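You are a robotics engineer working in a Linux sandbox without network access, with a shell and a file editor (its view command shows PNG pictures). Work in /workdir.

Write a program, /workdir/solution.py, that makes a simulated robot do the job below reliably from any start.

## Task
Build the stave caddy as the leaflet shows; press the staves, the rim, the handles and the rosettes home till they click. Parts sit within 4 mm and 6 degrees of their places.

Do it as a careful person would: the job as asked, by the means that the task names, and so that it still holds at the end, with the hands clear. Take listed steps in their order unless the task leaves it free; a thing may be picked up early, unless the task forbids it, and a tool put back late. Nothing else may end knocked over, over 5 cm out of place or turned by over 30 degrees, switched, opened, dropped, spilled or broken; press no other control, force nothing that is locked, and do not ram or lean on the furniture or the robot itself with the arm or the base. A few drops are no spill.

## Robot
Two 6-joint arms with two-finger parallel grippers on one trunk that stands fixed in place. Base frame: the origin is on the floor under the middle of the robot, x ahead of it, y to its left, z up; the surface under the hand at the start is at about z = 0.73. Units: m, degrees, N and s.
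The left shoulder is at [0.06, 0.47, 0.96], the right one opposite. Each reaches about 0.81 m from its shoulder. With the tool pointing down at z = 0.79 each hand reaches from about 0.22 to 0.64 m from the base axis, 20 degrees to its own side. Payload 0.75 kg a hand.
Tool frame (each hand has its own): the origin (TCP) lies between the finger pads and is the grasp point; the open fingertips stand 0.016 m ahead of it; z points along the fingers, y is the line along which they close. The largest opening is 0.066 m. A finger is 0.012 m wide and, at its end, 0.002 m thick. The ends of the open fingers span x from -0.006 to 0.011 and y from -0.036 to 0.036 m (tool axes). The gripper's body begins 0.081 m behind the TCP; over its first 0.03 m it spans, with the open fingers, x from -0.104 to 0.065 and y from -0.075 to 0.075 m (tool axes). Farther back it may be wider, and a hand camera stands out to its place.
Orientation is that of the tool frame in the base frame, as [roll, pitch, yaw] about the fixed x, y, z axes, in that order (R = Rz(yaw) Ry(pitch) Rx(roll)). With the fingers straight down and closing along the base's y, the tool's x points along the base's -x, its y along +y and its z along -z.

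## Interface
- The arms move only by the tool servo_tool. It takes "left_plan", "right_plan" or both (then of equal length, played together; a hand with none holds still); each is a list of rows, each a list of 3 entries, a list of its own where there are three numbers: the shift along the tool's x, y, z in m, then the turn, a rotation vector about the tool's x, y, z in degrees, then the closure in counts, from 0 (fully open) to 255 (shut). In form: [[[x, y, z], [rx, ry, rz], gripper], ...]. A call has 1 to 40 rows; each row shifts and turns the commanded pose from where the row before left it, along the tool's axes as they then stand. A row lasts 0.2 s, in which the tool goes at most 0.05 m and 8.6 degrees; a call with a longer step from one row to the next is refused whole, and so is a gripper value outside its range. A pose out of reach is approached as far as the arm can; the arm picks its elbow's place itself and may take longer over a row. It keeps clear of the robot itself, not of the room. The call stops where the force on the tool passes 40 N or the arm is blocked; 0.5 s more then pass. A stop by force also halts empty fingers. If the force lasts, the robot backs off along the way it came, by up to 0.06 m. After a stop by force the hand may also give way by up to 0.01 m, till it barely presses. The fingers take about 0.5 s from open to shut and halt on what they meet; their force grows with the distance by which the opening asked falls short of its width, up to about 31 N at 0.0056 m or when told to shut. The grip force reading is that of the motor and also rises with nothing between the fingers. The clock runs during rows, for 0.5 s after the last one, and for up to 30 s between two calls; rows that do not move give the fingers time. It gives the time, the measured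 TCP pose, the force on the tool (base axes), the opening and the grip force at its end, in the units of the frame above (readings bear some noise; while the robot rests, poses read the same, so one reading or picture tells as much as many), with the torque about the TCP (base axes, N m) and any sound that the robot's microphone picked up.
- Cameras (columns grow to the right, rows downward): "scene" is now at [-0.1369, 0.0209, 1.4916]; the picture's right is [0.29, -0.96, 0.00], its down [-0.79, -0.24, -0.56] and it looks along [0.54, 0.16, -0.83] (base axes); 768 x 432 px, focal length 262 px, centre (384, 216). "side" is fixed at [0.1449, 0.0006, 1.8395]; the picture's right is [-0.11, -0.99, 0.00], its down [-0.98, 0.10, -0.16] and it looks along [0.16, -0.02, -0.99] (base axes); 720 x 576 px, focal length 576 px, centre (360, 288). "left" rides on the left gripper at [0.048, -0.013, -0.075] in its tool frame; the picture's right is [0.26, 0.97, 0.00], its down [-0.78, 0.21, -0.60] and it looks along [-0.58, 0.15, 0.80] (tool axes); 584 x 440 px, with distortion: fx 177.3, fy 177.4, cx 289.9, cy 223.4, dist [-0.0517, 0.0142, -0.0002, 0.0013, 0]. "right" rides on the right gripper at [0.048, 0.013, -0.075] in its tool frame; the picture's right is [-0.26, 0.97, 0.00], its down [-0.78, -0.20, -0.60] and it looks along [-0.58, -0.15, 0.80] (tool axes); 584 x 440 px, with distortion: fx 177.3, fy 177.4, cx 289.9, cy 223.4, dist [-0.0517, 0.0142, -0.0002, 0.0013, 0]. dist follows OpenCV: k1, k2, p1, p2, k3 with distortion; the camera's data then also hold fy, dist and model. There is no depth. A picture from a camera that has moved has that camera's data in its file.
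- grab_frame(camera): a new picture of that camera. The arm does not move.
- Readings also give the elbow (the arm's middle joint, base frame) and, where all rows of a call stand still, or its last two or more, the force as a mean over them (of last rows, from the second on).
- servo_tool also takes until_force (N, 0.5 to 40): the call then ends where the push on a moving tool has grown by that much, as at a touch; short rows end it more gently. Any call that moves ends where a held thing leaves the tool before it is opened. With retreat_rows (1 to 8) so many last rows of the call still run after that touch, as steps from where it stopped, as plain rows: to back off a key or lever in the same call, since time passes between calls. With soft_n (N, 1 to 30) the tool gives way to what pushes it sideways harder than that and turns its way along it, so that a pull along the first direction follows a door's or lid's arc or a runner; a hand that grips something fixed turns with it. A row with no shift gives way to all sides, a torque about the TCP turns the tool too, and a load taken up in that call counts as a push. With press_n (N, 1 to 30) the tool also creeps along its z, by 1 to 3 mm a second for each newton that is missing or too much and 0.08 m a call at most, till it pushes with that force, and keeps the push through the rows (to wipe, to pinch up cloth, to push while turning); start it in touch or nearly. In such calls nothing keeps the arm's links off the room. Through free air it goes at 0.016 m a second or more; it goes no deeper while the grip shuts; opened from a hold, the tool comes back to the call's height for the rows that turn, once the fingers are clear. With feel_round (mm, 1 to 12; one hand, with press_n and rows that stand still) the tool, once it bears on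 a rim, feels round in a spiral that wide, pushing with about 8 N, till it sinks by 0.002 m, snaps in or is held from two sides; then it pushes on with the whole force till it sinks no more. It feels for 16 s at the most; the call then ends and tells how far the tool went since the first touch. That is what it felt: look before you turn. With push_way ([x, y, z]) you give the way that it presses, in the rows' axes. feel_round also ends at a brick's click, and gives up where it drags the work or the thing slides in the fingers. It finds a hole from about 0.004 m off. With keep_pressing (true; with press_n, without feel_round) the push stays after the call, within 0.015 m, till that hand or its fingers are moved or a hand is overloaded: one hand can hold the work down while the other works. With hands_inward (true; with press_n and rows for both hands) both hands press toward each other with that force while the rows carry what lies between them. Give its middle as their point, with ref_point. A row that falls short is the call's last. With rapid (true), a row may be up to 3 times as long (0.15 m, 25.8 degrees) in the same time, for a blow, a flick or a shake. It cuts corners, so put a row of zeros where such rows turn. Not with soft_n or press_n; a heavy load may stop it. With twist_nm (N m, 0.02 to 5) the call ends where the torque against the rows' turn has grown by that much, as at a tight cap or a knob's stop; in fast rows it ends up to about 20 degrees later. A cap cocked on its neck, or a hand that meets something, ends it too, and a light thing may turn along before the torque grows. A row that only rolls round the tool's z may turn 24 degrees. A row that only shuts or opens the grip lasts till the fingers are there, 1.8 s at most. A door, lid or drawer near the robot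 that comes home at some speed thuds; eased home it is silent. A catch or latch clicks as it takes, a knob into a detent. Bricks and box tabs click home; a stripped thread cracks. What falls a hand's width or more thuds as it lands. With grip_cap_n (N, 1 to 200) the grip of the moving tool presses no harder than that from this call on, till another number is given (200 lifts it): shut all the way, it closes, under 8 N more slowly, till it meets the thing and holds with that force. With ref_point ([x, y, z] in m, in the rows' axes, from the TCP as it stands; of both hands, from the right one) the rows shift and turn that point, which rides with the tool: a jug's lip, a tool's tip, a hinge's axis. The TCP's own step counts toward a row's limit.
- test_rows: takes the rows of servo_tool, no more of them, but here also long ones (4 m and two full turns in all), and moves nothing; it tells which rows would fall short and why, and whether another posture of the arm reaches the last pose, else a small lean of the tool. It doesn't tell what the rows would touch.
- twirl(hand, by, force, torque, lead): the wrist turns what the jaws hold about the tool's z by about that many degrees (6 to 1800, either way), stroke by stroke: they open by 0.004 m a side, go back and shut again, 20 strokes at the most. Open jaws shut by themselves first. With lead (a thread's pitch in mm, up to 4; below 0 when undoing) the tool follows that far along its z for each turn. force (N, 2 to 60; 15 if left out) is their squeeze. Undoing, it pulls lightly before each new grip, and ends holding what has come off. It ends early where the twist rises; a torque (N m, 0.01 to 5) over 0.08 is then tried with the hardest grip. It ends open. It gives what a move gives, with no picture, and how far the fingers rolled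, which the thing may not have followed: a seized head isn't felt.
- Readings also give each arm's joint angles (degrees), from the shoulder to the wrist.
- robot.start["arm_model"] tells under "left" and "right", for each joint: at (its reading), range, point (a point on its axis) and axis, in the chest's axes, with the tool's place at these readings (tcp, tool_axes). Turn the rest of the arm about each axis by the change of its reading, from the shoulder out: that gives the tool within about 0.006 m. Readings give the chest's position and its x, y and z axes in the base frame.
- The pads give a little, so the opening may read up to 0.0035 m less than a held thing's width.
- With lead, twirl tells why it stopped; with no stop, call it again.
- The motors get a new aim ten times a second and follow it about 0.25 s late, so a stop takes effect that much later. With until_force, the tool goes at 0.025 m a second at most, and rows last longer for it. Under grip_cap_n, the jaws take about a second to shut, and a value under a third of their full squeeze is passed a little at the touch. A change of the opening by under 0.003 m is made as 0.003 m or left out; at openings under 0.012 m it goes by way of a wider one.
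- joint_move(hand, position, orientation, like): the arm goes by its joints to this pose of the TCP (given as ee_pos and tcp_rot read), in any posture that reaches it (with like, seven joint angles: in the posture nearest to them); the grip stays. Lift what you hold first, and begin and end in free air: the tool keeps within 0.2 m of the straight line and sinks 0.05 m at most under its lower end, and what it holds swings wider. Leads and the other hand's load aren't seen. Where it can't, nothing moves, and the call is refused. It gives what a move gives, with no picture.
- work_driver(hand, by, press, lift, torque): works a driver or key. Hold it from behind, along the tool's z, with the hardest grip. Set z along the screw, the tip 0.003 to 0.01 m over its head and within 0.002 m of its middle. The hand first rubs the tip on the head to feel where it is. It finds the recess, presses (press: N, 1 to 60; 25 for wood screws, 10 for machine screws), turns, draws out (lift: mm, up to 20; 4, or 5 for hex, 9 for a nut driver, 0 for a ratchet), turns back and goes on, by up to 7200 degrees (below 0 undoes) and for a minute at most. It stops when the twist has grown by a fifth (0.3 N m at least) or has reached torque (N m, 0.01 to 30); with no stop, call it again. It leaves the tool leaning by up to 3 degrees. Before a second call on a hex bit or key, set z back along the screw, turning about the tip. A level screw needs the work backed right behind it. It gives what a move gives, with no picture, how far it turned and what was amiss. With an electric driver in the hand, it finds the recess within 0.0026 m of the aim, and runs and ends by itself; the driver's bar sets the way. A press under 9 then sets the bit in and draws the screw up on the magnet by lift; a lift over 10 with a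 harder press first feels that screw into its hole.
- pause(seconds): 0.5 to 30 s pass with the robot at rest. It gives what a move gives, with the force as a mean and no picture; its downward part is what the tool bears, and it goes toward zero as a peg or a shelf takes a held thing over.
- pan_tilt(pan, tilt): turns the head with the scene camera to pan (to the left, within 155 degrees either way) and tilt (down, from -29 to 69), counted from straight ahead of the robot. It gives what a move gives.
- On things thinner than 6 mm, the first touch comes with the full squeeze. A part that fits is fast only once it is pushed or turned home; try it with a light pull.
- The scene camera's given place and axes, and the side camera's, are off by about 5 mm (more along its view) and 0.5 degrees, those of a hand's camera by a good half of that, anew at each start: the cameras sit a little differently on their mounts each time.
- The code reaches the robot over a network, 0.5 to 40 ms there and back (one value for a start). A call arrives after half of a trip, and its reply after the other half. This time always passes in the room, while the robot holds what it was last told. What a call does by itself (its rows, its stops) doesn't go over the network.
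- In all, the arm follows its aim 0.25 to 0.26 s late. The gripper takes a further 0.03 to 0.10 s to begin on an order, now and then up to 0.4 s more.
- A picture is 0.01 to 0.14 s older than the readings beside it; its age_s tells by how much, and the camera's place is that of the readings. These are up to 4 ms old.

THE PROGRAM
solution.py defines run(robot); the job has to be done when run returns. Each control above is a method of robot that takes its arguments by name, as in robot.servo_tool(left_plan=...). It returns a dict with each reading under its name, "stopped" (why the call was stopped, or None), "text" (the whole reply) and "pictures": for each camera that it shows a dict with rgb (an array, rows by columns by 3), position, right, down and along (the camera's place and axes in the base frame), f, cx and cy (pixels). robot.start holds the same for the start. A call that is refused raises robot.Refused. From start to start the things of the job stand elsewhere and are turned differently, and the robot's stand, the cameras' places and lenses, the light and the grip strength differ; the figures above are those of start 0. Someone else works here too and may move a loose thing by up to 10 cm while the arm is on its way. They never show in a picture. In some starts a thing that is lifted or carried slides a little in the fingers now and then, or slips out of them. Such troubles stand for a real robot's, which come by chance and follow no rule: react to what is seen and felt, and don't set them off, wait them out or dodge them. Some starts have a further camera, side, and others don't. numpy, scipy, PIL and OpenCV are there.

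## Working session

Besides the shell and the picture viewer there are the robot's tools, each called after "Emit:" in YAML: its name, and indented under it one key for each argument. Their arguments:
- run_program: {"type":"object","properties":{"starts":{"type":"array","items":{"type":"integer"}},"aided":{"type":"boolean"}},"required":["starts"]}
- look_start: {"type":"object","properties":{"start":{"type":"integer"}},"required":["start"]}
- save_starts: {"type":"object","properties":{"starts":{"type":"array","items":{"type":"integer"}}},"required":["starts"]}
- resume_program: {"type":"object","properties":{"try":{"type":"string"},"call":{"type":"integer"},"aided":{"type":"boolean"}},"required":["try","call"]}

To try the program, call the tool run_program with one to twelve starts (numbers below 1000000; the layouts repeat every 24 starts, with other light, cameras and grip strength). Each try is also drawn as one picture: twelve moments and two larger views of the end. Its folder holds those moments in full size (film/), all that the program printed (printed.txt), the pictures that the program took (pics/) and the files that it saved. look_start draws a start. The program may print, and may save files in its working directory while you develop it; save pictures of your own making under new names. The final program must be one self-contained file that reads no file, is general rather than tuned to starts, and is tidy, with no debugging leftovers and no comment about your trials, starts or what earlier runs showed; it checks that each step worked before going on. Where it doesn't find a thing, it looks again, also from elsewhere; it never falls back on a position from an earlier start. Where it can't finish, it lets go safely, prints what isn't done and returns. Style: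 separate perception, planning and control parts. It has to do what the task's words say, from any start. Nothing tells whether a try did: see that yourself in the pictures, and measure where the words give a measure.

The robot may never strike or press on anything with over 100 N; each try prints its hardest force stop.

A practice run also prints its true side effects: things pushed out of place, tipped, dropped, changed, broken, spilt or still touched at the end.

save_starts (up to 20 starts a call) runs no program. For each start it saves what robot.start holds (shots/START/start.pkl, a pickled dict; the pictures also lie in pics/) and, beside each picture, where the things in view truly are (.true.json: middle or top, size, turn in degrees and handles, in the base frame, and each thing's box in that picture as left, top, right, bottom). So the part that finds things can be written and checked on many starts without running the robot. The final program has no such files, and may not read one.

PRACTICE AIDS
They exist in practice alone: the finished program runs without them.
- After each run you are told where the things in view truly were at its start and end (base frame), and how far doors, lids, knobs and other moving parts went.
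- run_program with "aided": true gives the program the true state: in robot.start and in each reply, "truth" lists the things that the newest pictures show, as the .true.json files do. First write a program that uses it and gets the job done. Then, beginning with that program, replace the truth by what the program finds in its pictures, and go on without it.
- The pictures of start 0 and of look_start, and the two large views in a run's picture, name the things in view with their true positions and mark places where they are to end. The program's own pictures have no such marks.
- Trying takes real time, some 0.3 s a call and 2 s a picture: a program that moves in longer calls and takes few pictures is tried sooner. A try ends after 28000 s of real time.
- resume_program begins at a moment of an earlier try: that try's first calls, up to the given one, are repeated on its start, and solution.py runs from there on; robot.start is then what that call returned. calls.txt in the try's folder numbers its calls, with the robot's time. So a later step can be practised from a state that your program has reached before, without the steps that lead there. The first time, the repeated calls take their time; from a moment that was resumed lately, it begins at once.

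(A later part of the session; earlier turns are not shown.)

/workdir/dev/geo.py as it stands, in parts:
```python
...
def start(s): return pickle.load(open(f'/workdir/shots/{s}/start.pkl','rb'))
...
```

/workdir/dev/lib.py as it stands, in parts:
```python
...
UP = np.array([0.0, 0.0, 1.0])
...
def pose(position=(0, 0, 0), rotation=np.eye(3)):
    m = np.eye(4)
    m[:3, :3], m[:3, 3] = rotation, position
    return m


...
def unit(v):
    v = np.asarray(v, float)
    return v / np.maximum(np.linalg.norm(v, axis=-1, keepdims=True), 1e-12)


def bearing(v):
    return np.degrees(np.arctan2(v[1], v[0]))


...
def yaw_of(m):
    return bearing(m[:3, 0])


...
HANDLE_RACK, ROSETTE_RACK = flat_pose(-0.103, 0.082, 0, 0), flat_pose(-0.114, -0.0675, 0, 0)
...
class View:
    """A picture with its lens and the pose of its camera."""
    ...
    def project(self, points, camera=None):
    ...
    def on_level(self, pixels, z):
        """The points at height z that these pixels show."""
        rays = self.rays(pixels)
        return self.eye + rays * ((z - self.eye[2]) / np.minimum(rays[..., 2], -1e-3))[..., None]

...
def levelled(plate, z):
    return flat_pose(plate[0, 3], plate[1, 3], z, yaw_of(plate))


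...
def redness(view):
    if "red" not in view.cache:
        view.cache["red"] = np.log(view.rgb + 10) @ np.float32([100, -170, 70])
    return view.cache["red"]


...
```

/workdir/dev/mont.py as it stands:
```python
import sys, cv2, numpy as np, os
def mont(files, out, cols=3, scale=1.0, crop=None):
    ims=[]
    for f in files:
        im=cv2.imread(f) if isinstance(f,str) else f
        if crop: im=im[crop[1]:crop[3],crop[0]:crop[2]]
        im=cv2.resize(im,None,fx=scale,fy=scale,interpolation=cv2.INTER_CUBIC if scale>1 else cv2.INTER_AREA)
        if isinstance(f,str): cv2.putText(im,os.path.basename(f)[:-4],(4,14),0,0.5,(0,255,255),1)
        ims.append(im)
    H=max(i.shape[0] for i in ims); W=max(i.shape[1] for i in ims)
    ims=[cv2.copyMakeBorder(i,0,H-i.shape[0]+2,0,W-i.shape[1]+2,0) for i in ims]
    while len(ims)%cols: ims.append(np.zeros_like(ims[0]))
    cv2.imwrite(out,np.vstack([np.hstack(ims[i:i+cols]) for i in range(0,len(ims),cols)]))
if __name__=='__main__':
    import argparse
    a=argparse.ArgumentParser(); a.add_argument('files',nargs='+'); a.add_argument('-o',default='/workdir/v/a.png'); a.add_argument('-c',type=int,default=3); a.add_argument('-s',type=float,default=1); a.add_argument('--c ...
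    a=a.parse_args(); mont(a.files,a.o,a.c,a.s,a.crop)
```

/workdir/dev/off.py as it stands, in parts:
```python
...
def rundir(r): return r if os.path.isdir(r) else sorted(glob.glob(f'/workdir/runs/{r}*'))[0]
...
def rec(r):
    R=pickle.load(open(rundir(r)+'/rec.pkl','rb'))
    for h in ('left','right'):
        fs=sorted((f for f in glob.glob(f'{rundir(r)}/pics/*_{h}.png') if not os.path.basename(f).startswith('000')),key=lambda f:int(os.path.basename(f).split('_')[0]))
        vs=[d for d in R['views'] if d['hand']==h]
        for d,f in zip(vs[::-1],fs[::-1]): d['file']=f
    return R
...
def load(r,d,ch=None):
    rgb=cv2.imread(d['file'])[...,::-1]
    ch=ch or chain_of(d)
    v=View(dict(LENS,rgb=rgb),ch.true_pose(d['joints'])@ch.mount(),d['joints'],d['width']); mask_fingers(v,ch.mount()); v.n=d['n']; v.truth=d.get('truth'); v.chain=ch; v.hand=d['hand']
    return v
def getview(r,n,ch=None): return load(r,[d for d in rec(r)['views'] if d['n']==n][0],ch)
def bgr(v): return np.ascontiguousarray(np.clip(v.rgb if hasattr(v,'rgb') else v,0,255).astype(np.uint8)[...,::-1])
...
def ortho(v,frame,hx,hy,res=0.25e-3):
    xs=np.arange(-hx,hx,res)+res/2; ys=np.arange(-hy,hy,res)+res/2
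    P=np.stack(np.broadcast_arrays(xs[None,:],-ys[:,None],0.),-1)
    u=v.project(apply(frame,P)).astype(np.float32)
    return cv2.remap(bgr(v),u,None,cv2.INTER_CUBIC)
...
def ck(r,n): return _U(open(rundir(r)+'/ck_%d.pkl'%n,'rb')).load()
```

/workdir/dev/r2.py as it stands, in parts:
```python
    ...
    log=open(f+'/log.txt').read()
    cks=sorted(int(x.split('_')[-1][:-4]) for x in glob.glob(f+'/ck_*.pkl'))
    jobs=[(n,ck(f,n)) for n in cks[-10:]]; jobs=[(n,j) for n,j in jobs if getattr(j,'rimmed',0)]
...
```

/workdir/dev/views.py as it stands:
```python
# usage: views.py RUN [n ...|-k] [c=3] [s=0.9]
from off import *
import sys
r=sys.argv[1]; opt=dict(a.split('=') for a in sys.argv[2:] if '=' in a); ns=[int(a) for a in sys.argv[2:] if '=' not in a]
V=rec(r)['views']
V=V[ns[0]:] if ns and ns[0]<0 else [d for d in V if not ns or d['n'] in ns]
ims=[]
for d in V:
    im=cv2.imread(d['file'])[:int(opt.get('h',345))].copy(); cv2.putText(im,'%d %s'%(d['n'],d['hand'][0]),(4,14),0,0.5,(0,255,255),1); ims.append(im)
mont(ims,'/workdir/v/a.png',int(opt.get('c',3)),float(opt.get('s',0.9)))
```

View /workdir/v/b.png

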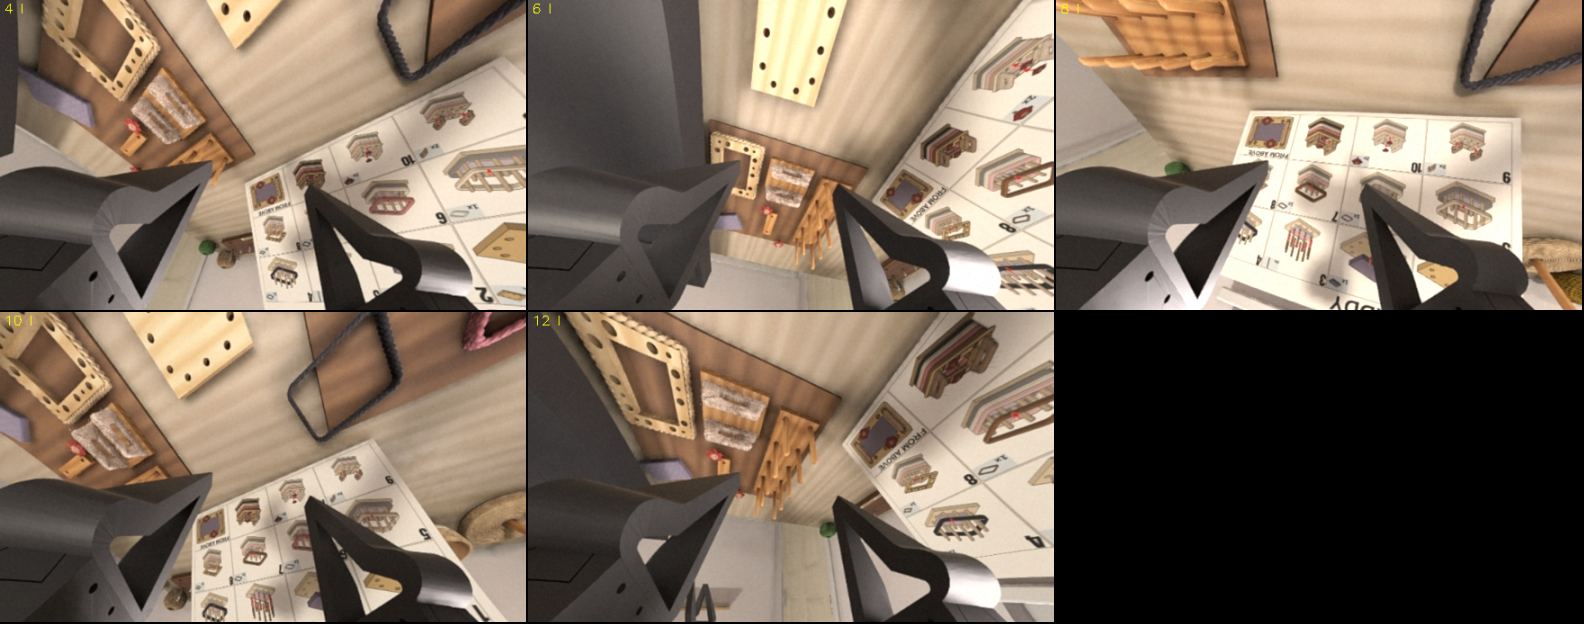

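```bash
cd /workdir/dev; sed -n 1,30p geo.py; python - <<'E'
import json,glob
for s in sorted(glob.glob('/workdir/shots/*'),key=lambda s:int(s.split('/')[-1])):
    for f in glob.glob(s+'/pics/*scene.true.json'):
        T=json.load(open(f))
        T=T if isinstance(T,list) else T.get('things',T)
        b=[t for t in T if 'base' in t['name']]
        print(s.split('/')[-1],[(t['centre'],t.get('yaw')) for t in b])
E
python views.py 043_start3 628 630 632 634 636 638 640 642 644 c=3 s=0.9
```

```text
import numpy as np, cv2, pickle, json, glob
def camRt(p):
    R=np.array([p['right'],p['down'],p['along']],float)
    U,_,Vt=np.linalg.svd(R); R=U@Vt
    return R,np.array(p['position'],float)
def KD(p):
    K=np.array([[p['f'],0,p['cx']],[0,p.get('fy',p['f']),p['cy']],[0,0,1.]])
    return K,np.array(p.get('dist',np.zeros(5)),float)
def proj(p,X,Rt=None):
    R,c=Rt or camRt(p); K,D=KD(p)
    Y=(np.asarray(X,float)-c)@R.T
    z=np.maximum(Y[...,2],1e-6); x=Y[...,0]/z; y=Y[...,1]/z
    r2=np.minimum(x*x+y*y,6); k=1+D[0]*r2+D[1]*r2*r2
    xd=x*k+2*D[2]*x*y+D[3]*(r2+2*x*x); yd=y*k+D[2]*(r2+2*y*y)+2*D[3]*x*y
    return np.stack([K[0,0]*xd+K[0,2],K[1,1]*yd+K[1,2]],-1)
def top(p,z,x0,x1,y0,y1,res,Rt=None):
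    xs=np.arange(x1,x0,-res); ys=np.arange(y1,y0,-res)
    X=np.stack(np.broadcast_arrays(xs[:,None],ys[None,:],z),-1)
    uv=proj(p,X,Rt).astype(np.float32)
    return cv2.remap(p['rgb'],uv[...,0],uv[...,1],cv2.INTER_CUBIC)
def start(s): return pickle.load(open(f'/workdir/shots/{s}/start.pkl','rb'))
def truth(s):
    d={}
    for f in glob.glob(f'/workdir/shots/{s}/pics/*.true.json'):
        for t in json.load(open(f))['things']: d[(t['name'],tuple(t['centre']))]=t
    return list(d.values())
from scipy.spatial.transform import Rotation as Rot
from scipy.optimize import least_squares
HOLES=np.array([(x,y,0) for x in(-36,0,36) for y in(-38,38)]+[(x,y,0) for x in(-54,54) for y in(-18,18)])/1000
def Rz(a): return Rot.from_euler('z',a,degrees=True).as_matrix()
0 [([0.343, 0.019, 0.739], -5.0)]
1 [([0.292, 0.07, 0.739], -88.0)]
2 [([0.368, 0.042, 0.739], -63.0)]
3 [([0.406, 0.079, 0.739], 166.0)]
4 [([0.461, 0.054, 0.739], -151.0)]
5 [([0.561, -0.003, 0.739], -110.0)]
6 [([0.468, 0.02, 0.739], -149.0)]
7 [([0.408, -0.051, 0.739], 32.0)]
8 [([0.434, 0.072, 0.739], -26.0)]
9 [([0.533, -0.029, 0.739], 114.0)]
10 [([0.48, 0.039, 0.739], 35.0)]
11 [([0.36, -0.018, 0.739], -160.0)]
12 [([0.509, -0.051, 0.739], 96.0)]
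13 [([0.539, -0.002, 0.739], 130.0)]
14 [([0.355, -0.015, 0.739], -12.0)]
15 [([0.549, -0.061, 0.739], 159.0)]
16 [([0.518, 0.02, 0.739], -78.0)]
17 [([0.363, -0.095, 0.739], 104.0)]
18 [([0.528, 0.03, 0.739], 169.0)]
19 [([0.51, 0.013, 0.739], 179.0)]
20 [([0.425, -0.079, 0.739], 14.0)]
21 [([0.544, -0.046, 0.739], -64.0)]
22 [([0.416, -0.033, 0.739], 59.0)]
23 [([0.563, -0.001, 0.739], 15.0)]
124 [([0.461, 0.054, 0.739], -151.0)]
999 [([0.549, -0.061, 0.739], 159.0)]
1001 [([0.363, -0.095, 0.739], 104.0)]
4242 [([0.528, 0.03, 0.739], 170.0)]
5002 [([0.48, 0.038, 0.739], 35.0)]
31415 [([0.563, -0.002, 0.739], 15.0)]
77777 [([0.363, -0.095, 0.739], 104.0)]
271828 [([0.461, 0.054, 0.739], -151.0)]
```

View /workdir/v/a.png

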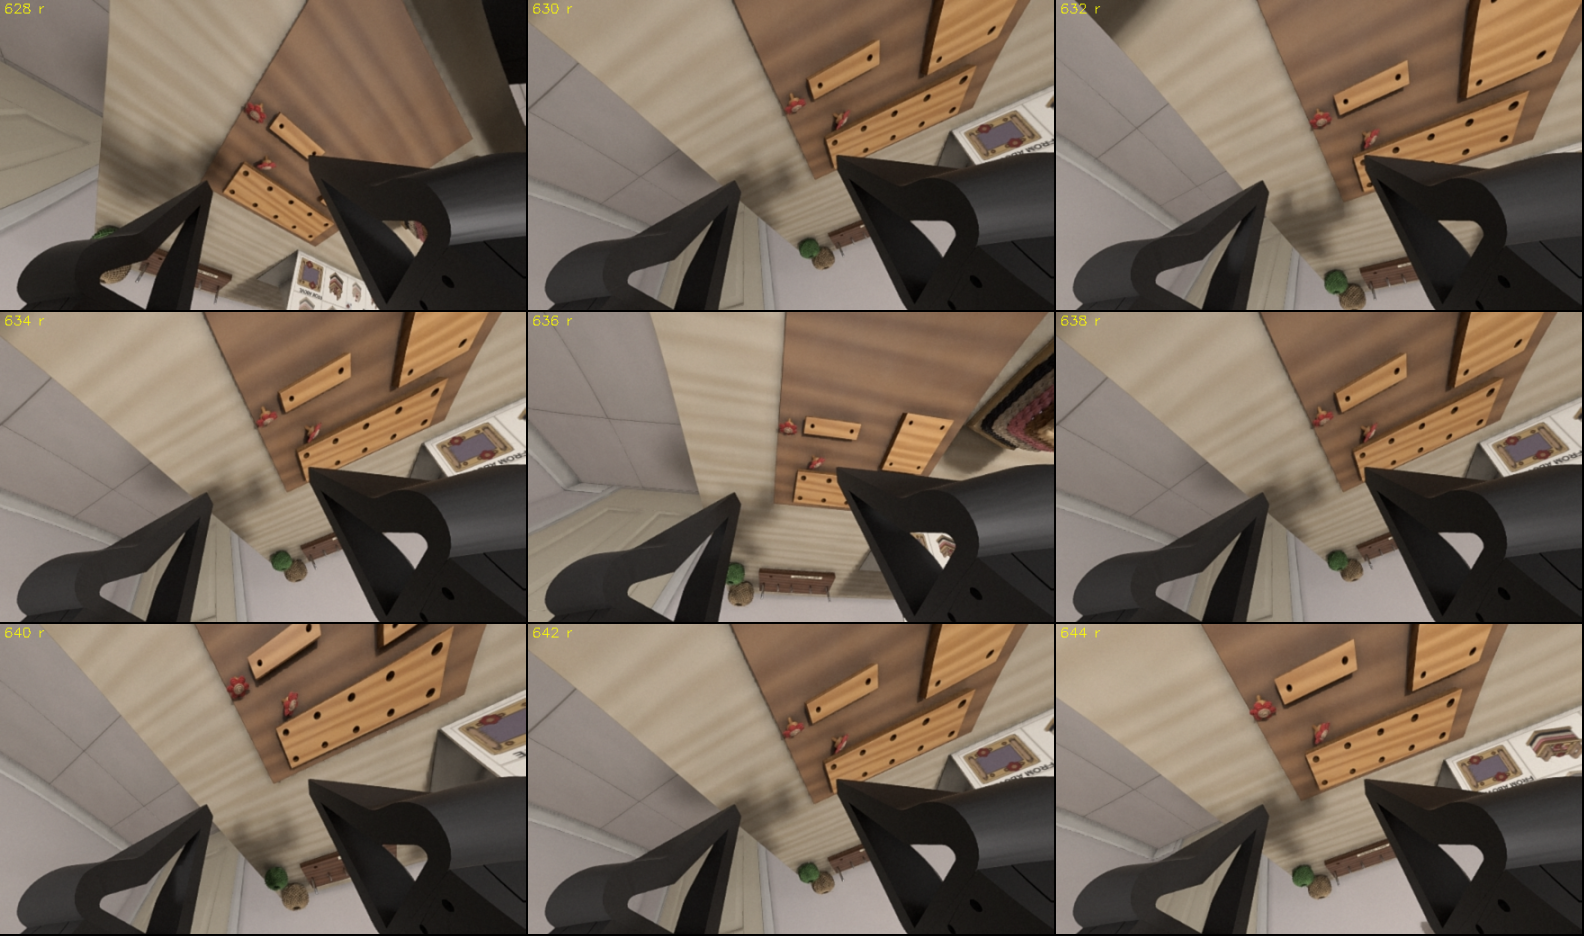

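```bash
cd /workdir/dev; cat > ro1.py <<'E'
from off import *
import sys
ims=[]
for r in sys.argv[1:]:
    V=rec(r)['views']
    cks=sorted(int(f.split('_')[-1][:-4]) for f in glob.glob(rundir(r)+'/ck_*.pkl'))
    job=ck(r,cks[0]); rack=job.places['rack']; c=(rack@ROSETTE_RACK)[:3,3].copy(); c[2]=0.755
    row=[]
    cand=[]
    for d in V:
        if d['hand']!='right' or 'file' not in d: continue
        cam=d['camera']; p=(c-cam[:3,3])@cam[:3,:3]
        if p[2]>0.05 and abs(p[0]/p[2])<1.2 and -1.1<p[1]/p[2]<0.0 and np.linalg.norm(p)<0.36: cand.append(d)
    idx=np.unique(np.linspace(0,len(cand)-1,8).astype(int))
    for i in idx:
        d=cand[i]; v=load(r,d); u=v.project(c); s=0.09/np.linalg.norm(c-v.eye)*177*1.2
        M=np.array([[s/100,0,u[0]-s],[0,s/100,u[1]-s]]); im=cv2.warpAffine(bgr(v),M,(200,200),flags=cv2.WARP_INVERSE_MAP|cv2.INTER_CUBIC)
        cv2.putText(im,'%s %d'%(r[4:],d['n']),(2,12),0,0.4,(0,255,255),1); row.append(im)
    row+= [np.zeros((200,200,3),np.uint8)]*(8-len(row))
    ims+=row
mont(ims,'/workdir/v/a.png',8,1.0)
E
python ro1.py 043_start3 043_start16 043_start2 043_start4 043_start7
```

```text
(no output)
```

View /workdir/v/a.png

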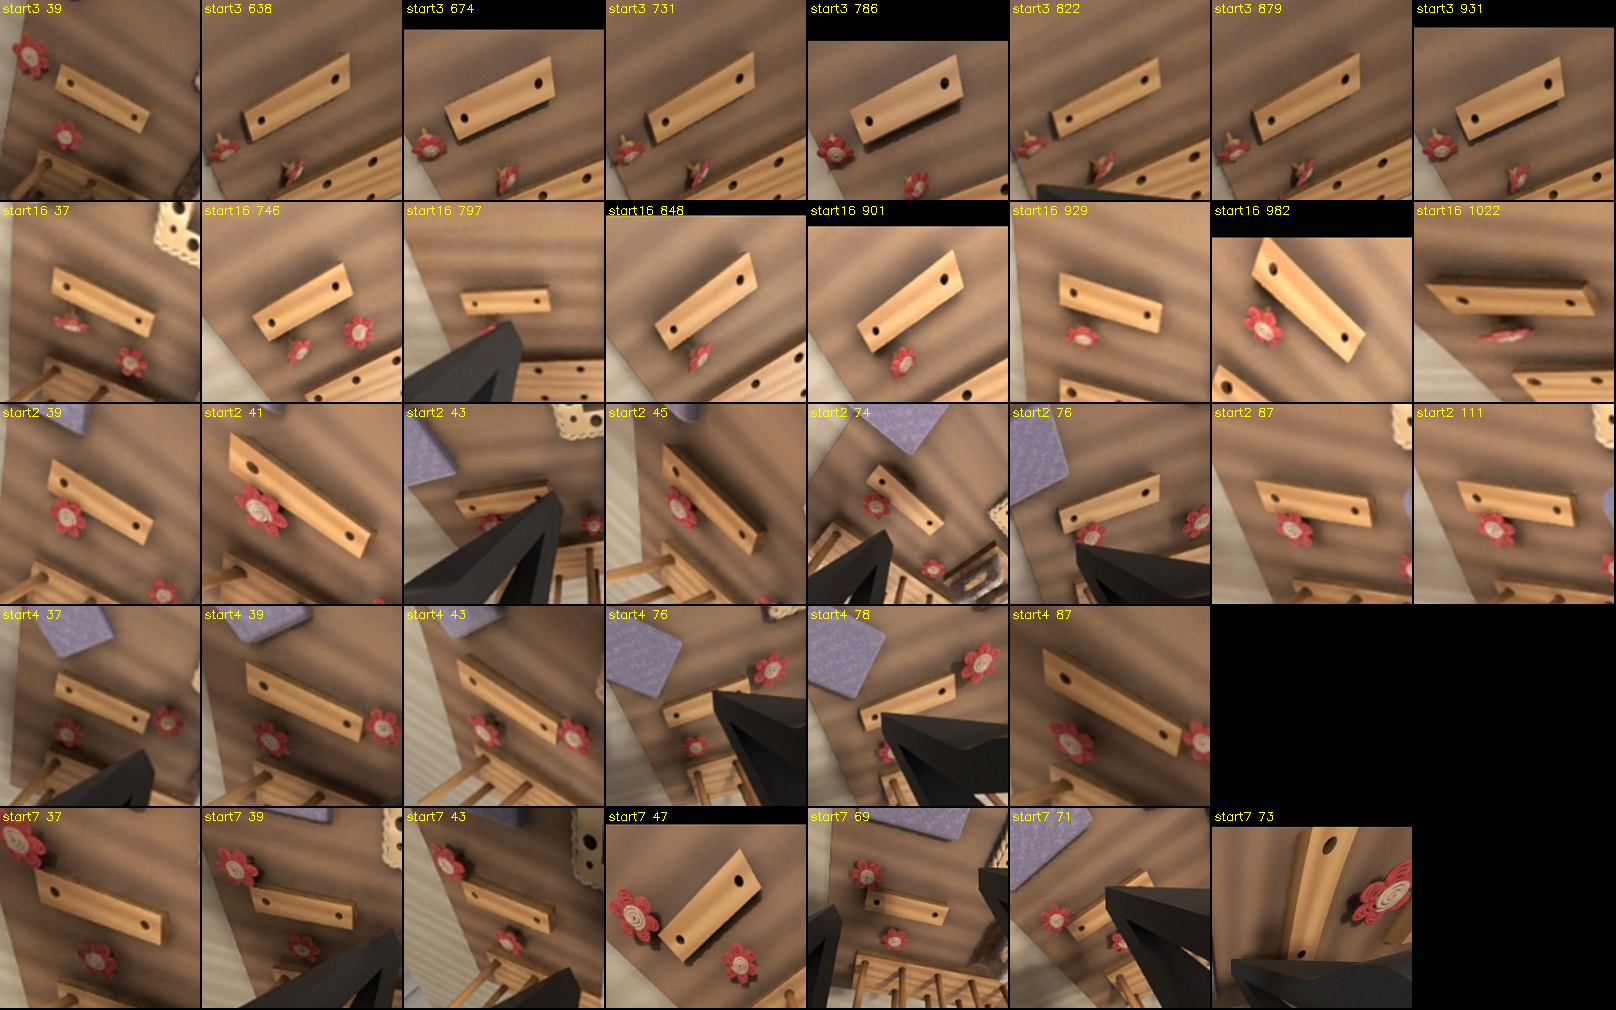

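```bash
cd /workdir/dev; cat > ro2.py <<'E'
from off import *
import sys
r=sys.argv[1]; a,b=int(sys.argv[2]),int(sys.argv[3])
V=rec(r)['views']
cks=sorted(int(f.split('_')[-1][:-4]) for f in glob.glob(rundir(r)+'/ck_*.pkl'))
job=ck(r,cks[0]); rack=job.places['rack']; c=(rack@ROSETTE_RACK)[:3,3].copy(); c[2]=0.755; c[:2]+=[0.02,-0.03]
ims=[]
for d in V:
    if d['hand']!='right' or 'file' not in d or not a<=d['n']<=b: continue
    cam=d['camera']; p=(c-cam[:3,3])@cam[:3,:3]
    if p[2]>0.02 and abs(p[0]/p[2])<1.7 and -1.3<p[1]/p[2]<0.6 and np.linalg.norm(p)<0.6:
        v=load(r,d); u=v.project(c); s=0.09/p[2]*177*1.2
        M=np.array([[s/100,0,u[0]-s],[0,s/100,u[1]-s]]); im=cv2.warpAffine(bgr(v),M,(200,200),flags=cv2.WARP_INVERSE_MAP|cv2.INTER_CUBIC)
        cv2.putText(im,'%s %d'%(r[4:],d['n']),(2,12),0,0.4,(0,255,255),1); ims.append(im)
print(len(ims))
mont(ims[:48],'/workdir/v/a.png',8,1.0)
E
python ro2.py 043_start3 0 630; ls ../runs | tr '\n' ' '
```

```text
15
003_start0 004_start0 004_start14 004_start2 005_start0 005_start2 006_start0 006_start3 007_start0 008_start0 008_start1 008_start17 008_start23 008_start4 008_start9 009_start0 010_start0 011_start0 012_start0 013_start0 014_start0 015_start0 016_start0 017_start0 017_start23 018_start0 018_start23 019_start0 019_start23 020_start0 020_start23 021_start23 021_start9 022_start9 023_start9 024_start9 025_start9 026_start9 027_start9 028_start9 029_start9 030_start9 031_start23 032_start23 033_start23 034_start23 035_start10 035_start11 035_start5 035_start6 035_start7 035_start8 036_start5 037_start5 038_start5 039_start5 040_start12 040_start13 040_start15 040_start16 040_start18 040_start19 040_start20 040_start21 041_start21 042_start21 043_start0 043_start1 043_start12 043_start16 043_start18 043_start2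 043_start22 043_start3 043_start4 043_start7 044_start21 045_start21 
```

View /workdir/v/a.png

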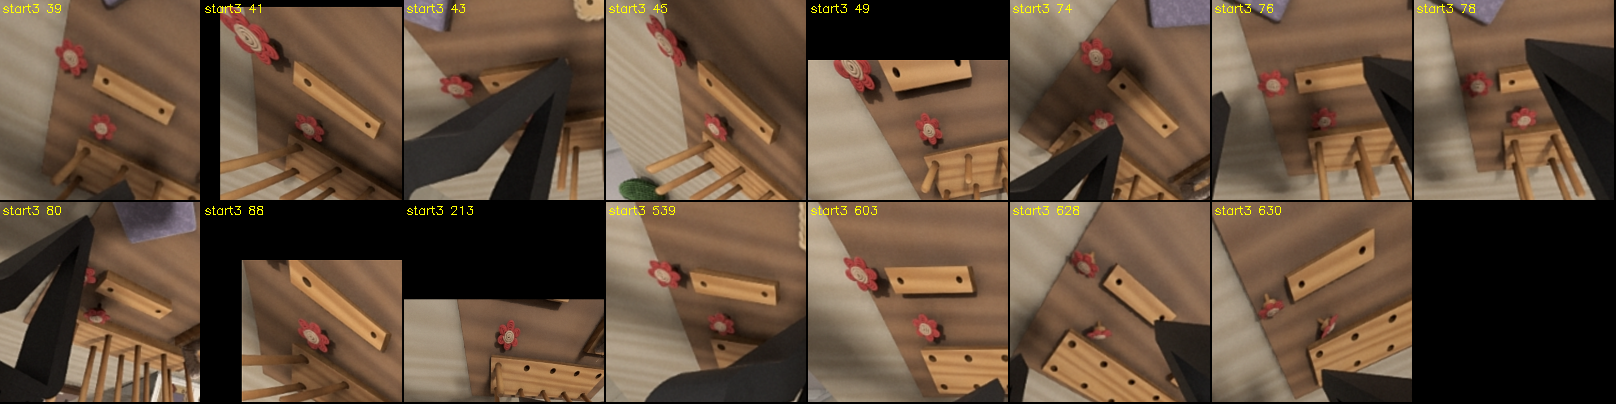

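```bash
cd /workdir/dev; cat > ro3.py <<'E'
from off import *
import sys
r=sys.argv[1]; c=np.array([float(a) for a in sys.argv[2].split(',')]); ns=[int(a) for a in sys.argv[3:]]
ims=[]
for n in ns:
    v=getview(r,n); z=unit(c-v.eye); x=unit(np.cross(z,UP)); y=np.cross(z,x)
    s=np.linspace(-0.04,0.04,260); P=c+s[None,:,None]*x+s[:,None,None]*y
    im=cv2.remap(bgr(v),v.project(P).astype(np.float32),None,cv2.INTER_CUBIC)
    cv2.putText(im,'%d az %d el %d d %d'%(n,bearing(-z),np.degrees(np.arcsin(-z[2])),np.linalg.norm(c-v.eye)*1000),(2,12),0,0.45,(0,255,255),1); ims.append(im)
mont(ims,'/workdir/v/a.png',6,1.0)
E
python - <<'E'
from off import *
job=ck('043_start3',626); print([r[:3,3]*1000 for r in job.rosettes], job.places['rack'][:3,3], yaw_of(job.places['rack']))
for n in (39,41,76,603,628,630,640):
    v=getview('043_start3',n); red=redness(v); m=(red>45)&(v.free>0)
    k,l,st,cen=cv2.connectedComponentsWithStats(m.astype(np.uint8))
    print(n,[(v.on_level(c,0.75)[:2]*1000).round() for c,s in zip(cen[1:],st[1:]) if s[4]>30])
E
```

```text
[array([ 386.49, -351.72,  738.01]), array([ 442.02, -306.94,  738.01])] [ 0.51 -0.22  0.74] -1.2138839780905852
39 [array([ 388., -355.]), array([ 444., -309.])]
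41 [array([ 387., -358.]), array([ 444., -310.]), array([513., 385.]), array([537., 510.])]
76 [array([ 387., -355.]), array([ 444., -309.])]
603 [array([340., -27.]), array([ 386., -355.]), array([ 387., -372.]), array([ 442., -310.])]
628 [array([ 398., -361.]), array([ 452., -305.])]
630 [array([ 399., -361.]), array([ 452., -305.]), array([615., -42.])]
640 [array([ 399., -361.]), array([ 451., -306.]), array([612., -43.])]
```

```bash
cd /workdir/dev; python ro3.py 043_start3 0.39,-0.356,0.752 39 41 43 45 74 76 78 539 603 628 630 632 634 636 638 640 642 644; cp ../v/a.png ../v/b.png;  python ro3.py 043_start3 0.446,-0.308,0.752 39 41 45 49 88 213 76 539 603 628 630 632 634 636 638 640 642 644; grep -n "^\[6[012]" ../runs/043_start3/log.txt | cut -c1-220
```

```text
207:[601] caddy [ 0.01 -1.5  85.04] -1.22 [0.8] None
208:[601] handle on [0.96 0.75] True
209:[601] checkpoint handle
210:[603] handle? 0.0
211:[603] handle? 0.917
212:[603] handle grip 0.978 0.0
213:[607] closed 0.006 [ 1.95 -1.77  1.42]
214:[610] caddy [-0.02  0.27 84.62] -0.063 [0.89] None
215:[613] caddy [ 0.25  0.21 84.23] 0.205 [0.92] None
216:[613] held handle [ 1.37 -0.95 -0.88 -0.19 -0.55  0.22] 0.427
217:[621]    >> heard: snap
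218:[621] press 2 [ 6.  -1.  -1.1 -8.   3.2] [ 9.5 -0.8 -0.3 -9.6 14.6] 1
219:[622] try 0 0 [-0.29  0.91  5.13] [ 0.17  0.46 -2.02] [-0.88 -0.28 -9.58] [0.5 1.9 3.8]
220:[626] caddy [-1.06 -1.33 84.58] 0.583 [0.66 0.66 0.15 0.14 0.11 0.03 0.12 0.17] None
221:[626] handle on [0.83 0.88] True
222:[626] checkpoint handle
```

View /workdir/v/b.png

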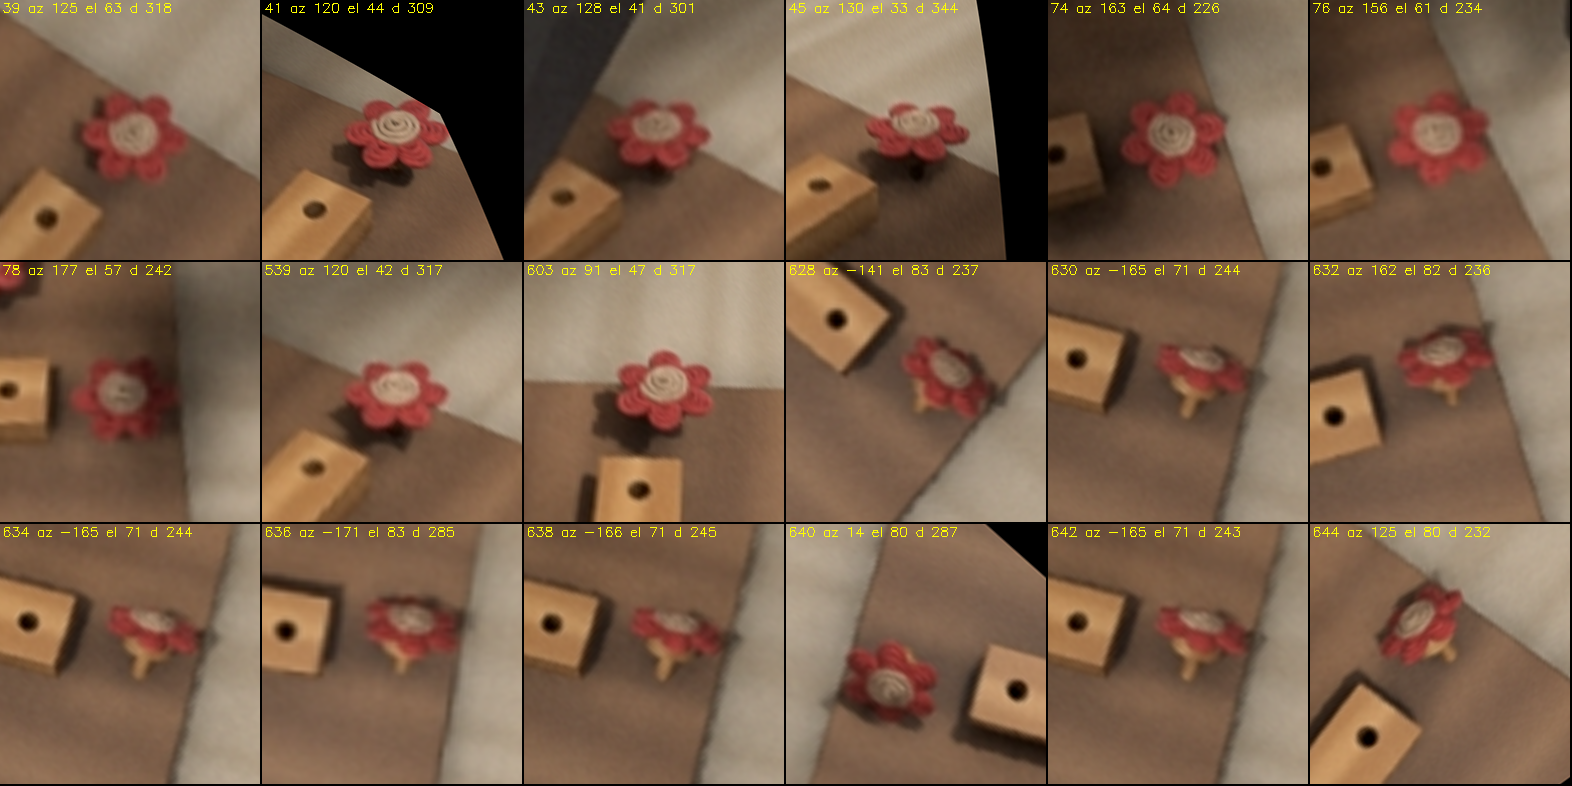

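View /workdir/v/a.png

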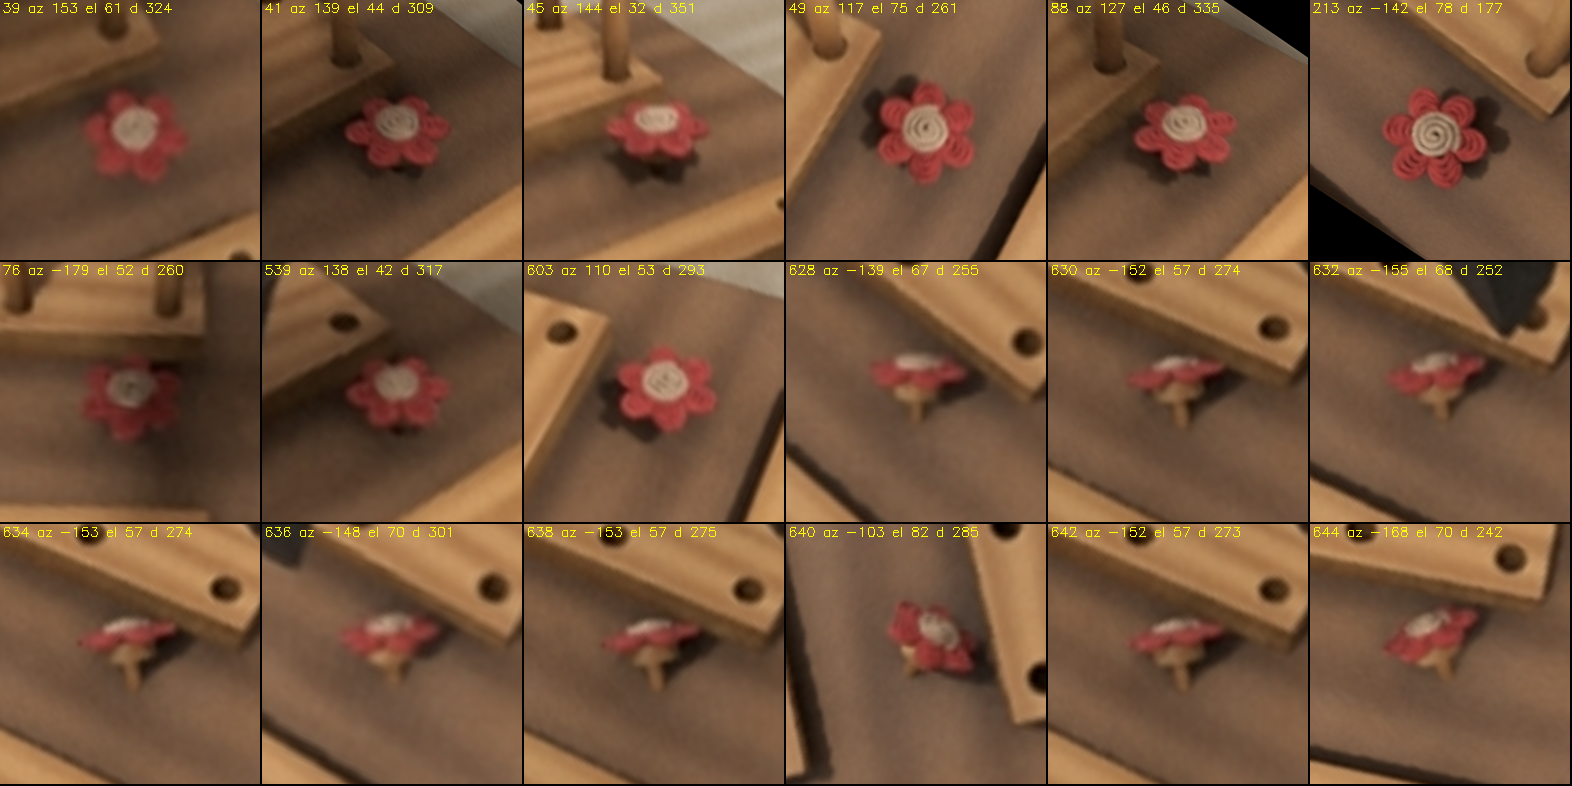

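```bash
cd /workdir/dev; python - <<'E'
from off import *
r='043_start3'
job=ck(r,626); rack=job.places['rack']
ims=[]
for n in (39,539,577,603,628,636):
    try: v=getview(r,n)
    except Exception as e: print(n,e); continue
    im=ortho(v,levelled(rack@pose((-0.08,0,0)),0.752),0.14,0.17,0.7e-3)
    for k in range(0,500,50): cv2.line(im,(k,0),(k,500),(0,255,0),1) if k%100==0 else None; cv2.line(im,(0,k),(500,k),(0,255,0),1) if k%100==0 else None
    ims.append(im)
mont(ims,'/workdir/v/a.png',4,1.0)
for c in rec(r)['calls']:
    if 602<=c[0]<=612 : print(c[0],c[1],c[3].get('time_s'),c[3].get('right_ee_pos'),c[3].get('right_wrist_force'),c[3].get('right_width'),c[3].get('heard'))
E
cat ../runs/043_start3/printed.txt | head -20; python ro2.py 043_start16 0 760; cp ../v/a.png ../v/b.png
```

```text
602 servo_tool 1076.8 [0.4291, -0.1497, 0.9132] [3.5, 3.2, -0.4] 0.0658 None
603 grab_frame None None None None None
604 servo_tool 1080.3 [0.3993, -0.1674, 0.827] [1.5, 0.9, 1.6] 0.0297 None
605 servo_tool 1082.0 [0.4009, -0.1687, 0.8175] [0.3, 1.1, 2.0] 0.0297 None
606 servo_tool 1084.6 [0.3991, -0.1709, 0.7703] [-1.4, 0.1, 0.7] 0.0297 None
607 servo_tool 1086.1 [0.399, -0.1698, 0.7705] [-1.7, -1.5, 1.6] 0.0065 None
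608 servo_tool 1088.1 [0.3986, -0.1716, 0.7941] [0.8, 0.3, -1.7] 0.0065 None
609 servo_tool 1093.2 [0.258, 0.022, 0.9131] [0.1, 0.1, 1.0] 0.0065 None
610 grab_frame None None None None None
611 servo_tool 1095.1 [0.2616, 0.0202, 0.9119] [-0.1, 0.2, 0.3] 0.0065 None
612 servo_tool 1097.0 [0.2614, 0.0213, 0.871] [-0.1, -0.1, 0.9] 0.0077 None
Stopped, as it does not come to sit right. Not done: the rosettes.
22
```

View /workdir/v/b.png

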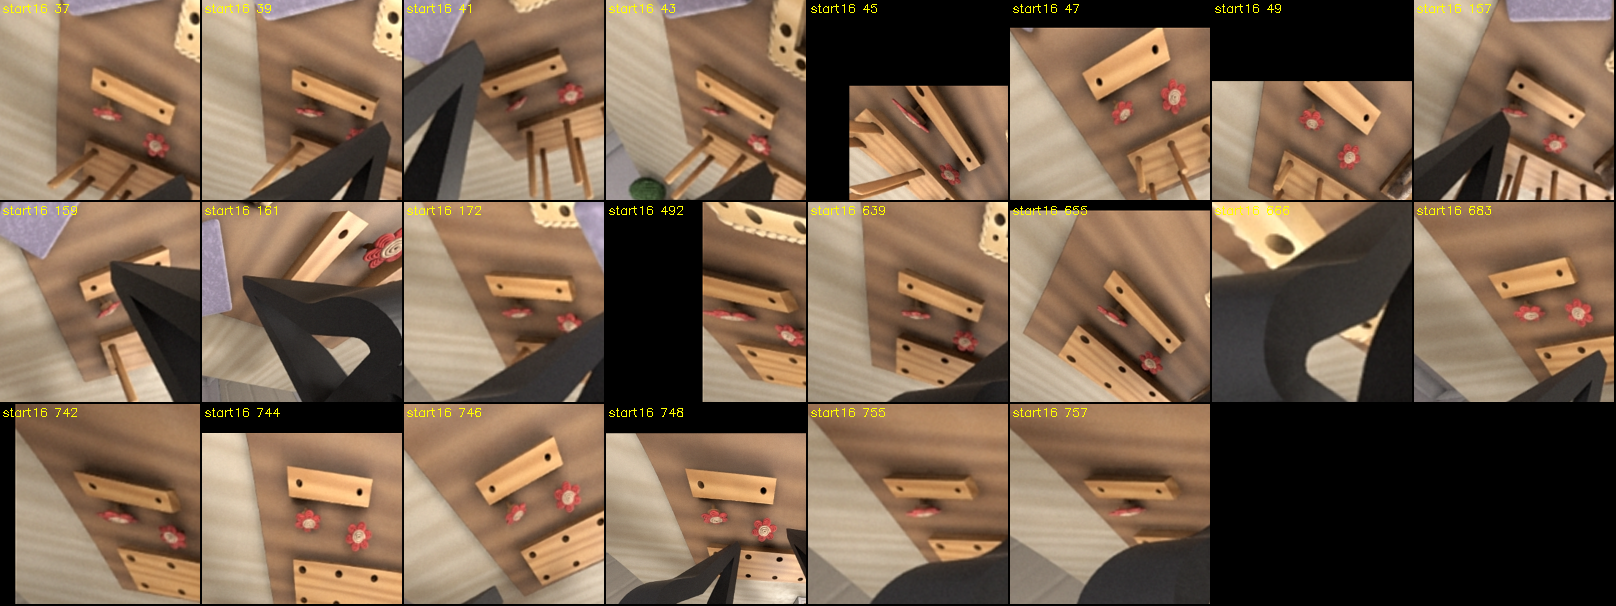

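```bash
cd /workdir/dev; python - <<'E'
from off import *
r='043_start3'
job=ck(r,626); rack=job.places['rack']
ims=[]
for n in (539,603,628,636):
    v=getview(r,n)
    im=ortho(v,levelled(rack@pose((-0.08,0,0)),0.750),0.14,0.17,0.7e-3)
    for k in range(0,500,100): cv2.line(im,(k,0),(k,500),(0,255,0),1); cv2.line(im,(0,k),(500,k),(0,255,0),1)
    ims.append(im)
mont(ims,'/workdir/v/b.png',4,1.0)
E
cat > ro4.py <<'E'
from off import *
import geo
ims=[]
for s in list(range(24))+[124,999,1001,4242,5002,31415,77777,271828]:
    S=geo.start(s); P=S['pictures']
    best=None
    for name in P:
        v=View(P[name])
        red=redness(v); px=np.stack(np.meshgrid(np.arange(red.shape[1]),np.arange(red.shape[0])),-1).astype(float)
        m=(red>50)
        k,l,st,cen=cv2.connectedComponentsWithStats(m.astype(np.uint8))
        W=[(v.on_level(c,0.755),a) for c,a in zip(cen[1:],st[1:,4]) if a>8]
        W=[(w,a) for w,a in W if 0.2<w[0]<0.65 and -0.6<w[1]<-0.12]
        if W:
            sc=sum(a for w,a in W)
            if best is None or sc>best[0]: best=(sc,v,np.mean([w for w,a in W],0),name)
    if best is None: ims.append(np.zeros((200,200,3),np.uint8)); continue
    _,v,c,name=best
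    z=unit(c-v.eye); x=unit(np.cross(z,UP)); y=np.cross(z,x)
    t=np.linspace(-0.08,0.08,200); Q=c+t[None,:,None]*x+t[:,None,None]*y
    im=cv2.remap(bgr(v),v.project(Q).astype(np.float32),None,cv2.INTER_CUBIC)
    cv2.putText(im,'%d %s el %d'%(s,name,np.degrees(np.arcsin(-z[2]))),(2,12),0,0.45,(0,255,255),1); ims.append(im)
mont(ims,'/workdir/v/a.png',8,1.0)
E
python ro4.py
```

```text
(no output)
```

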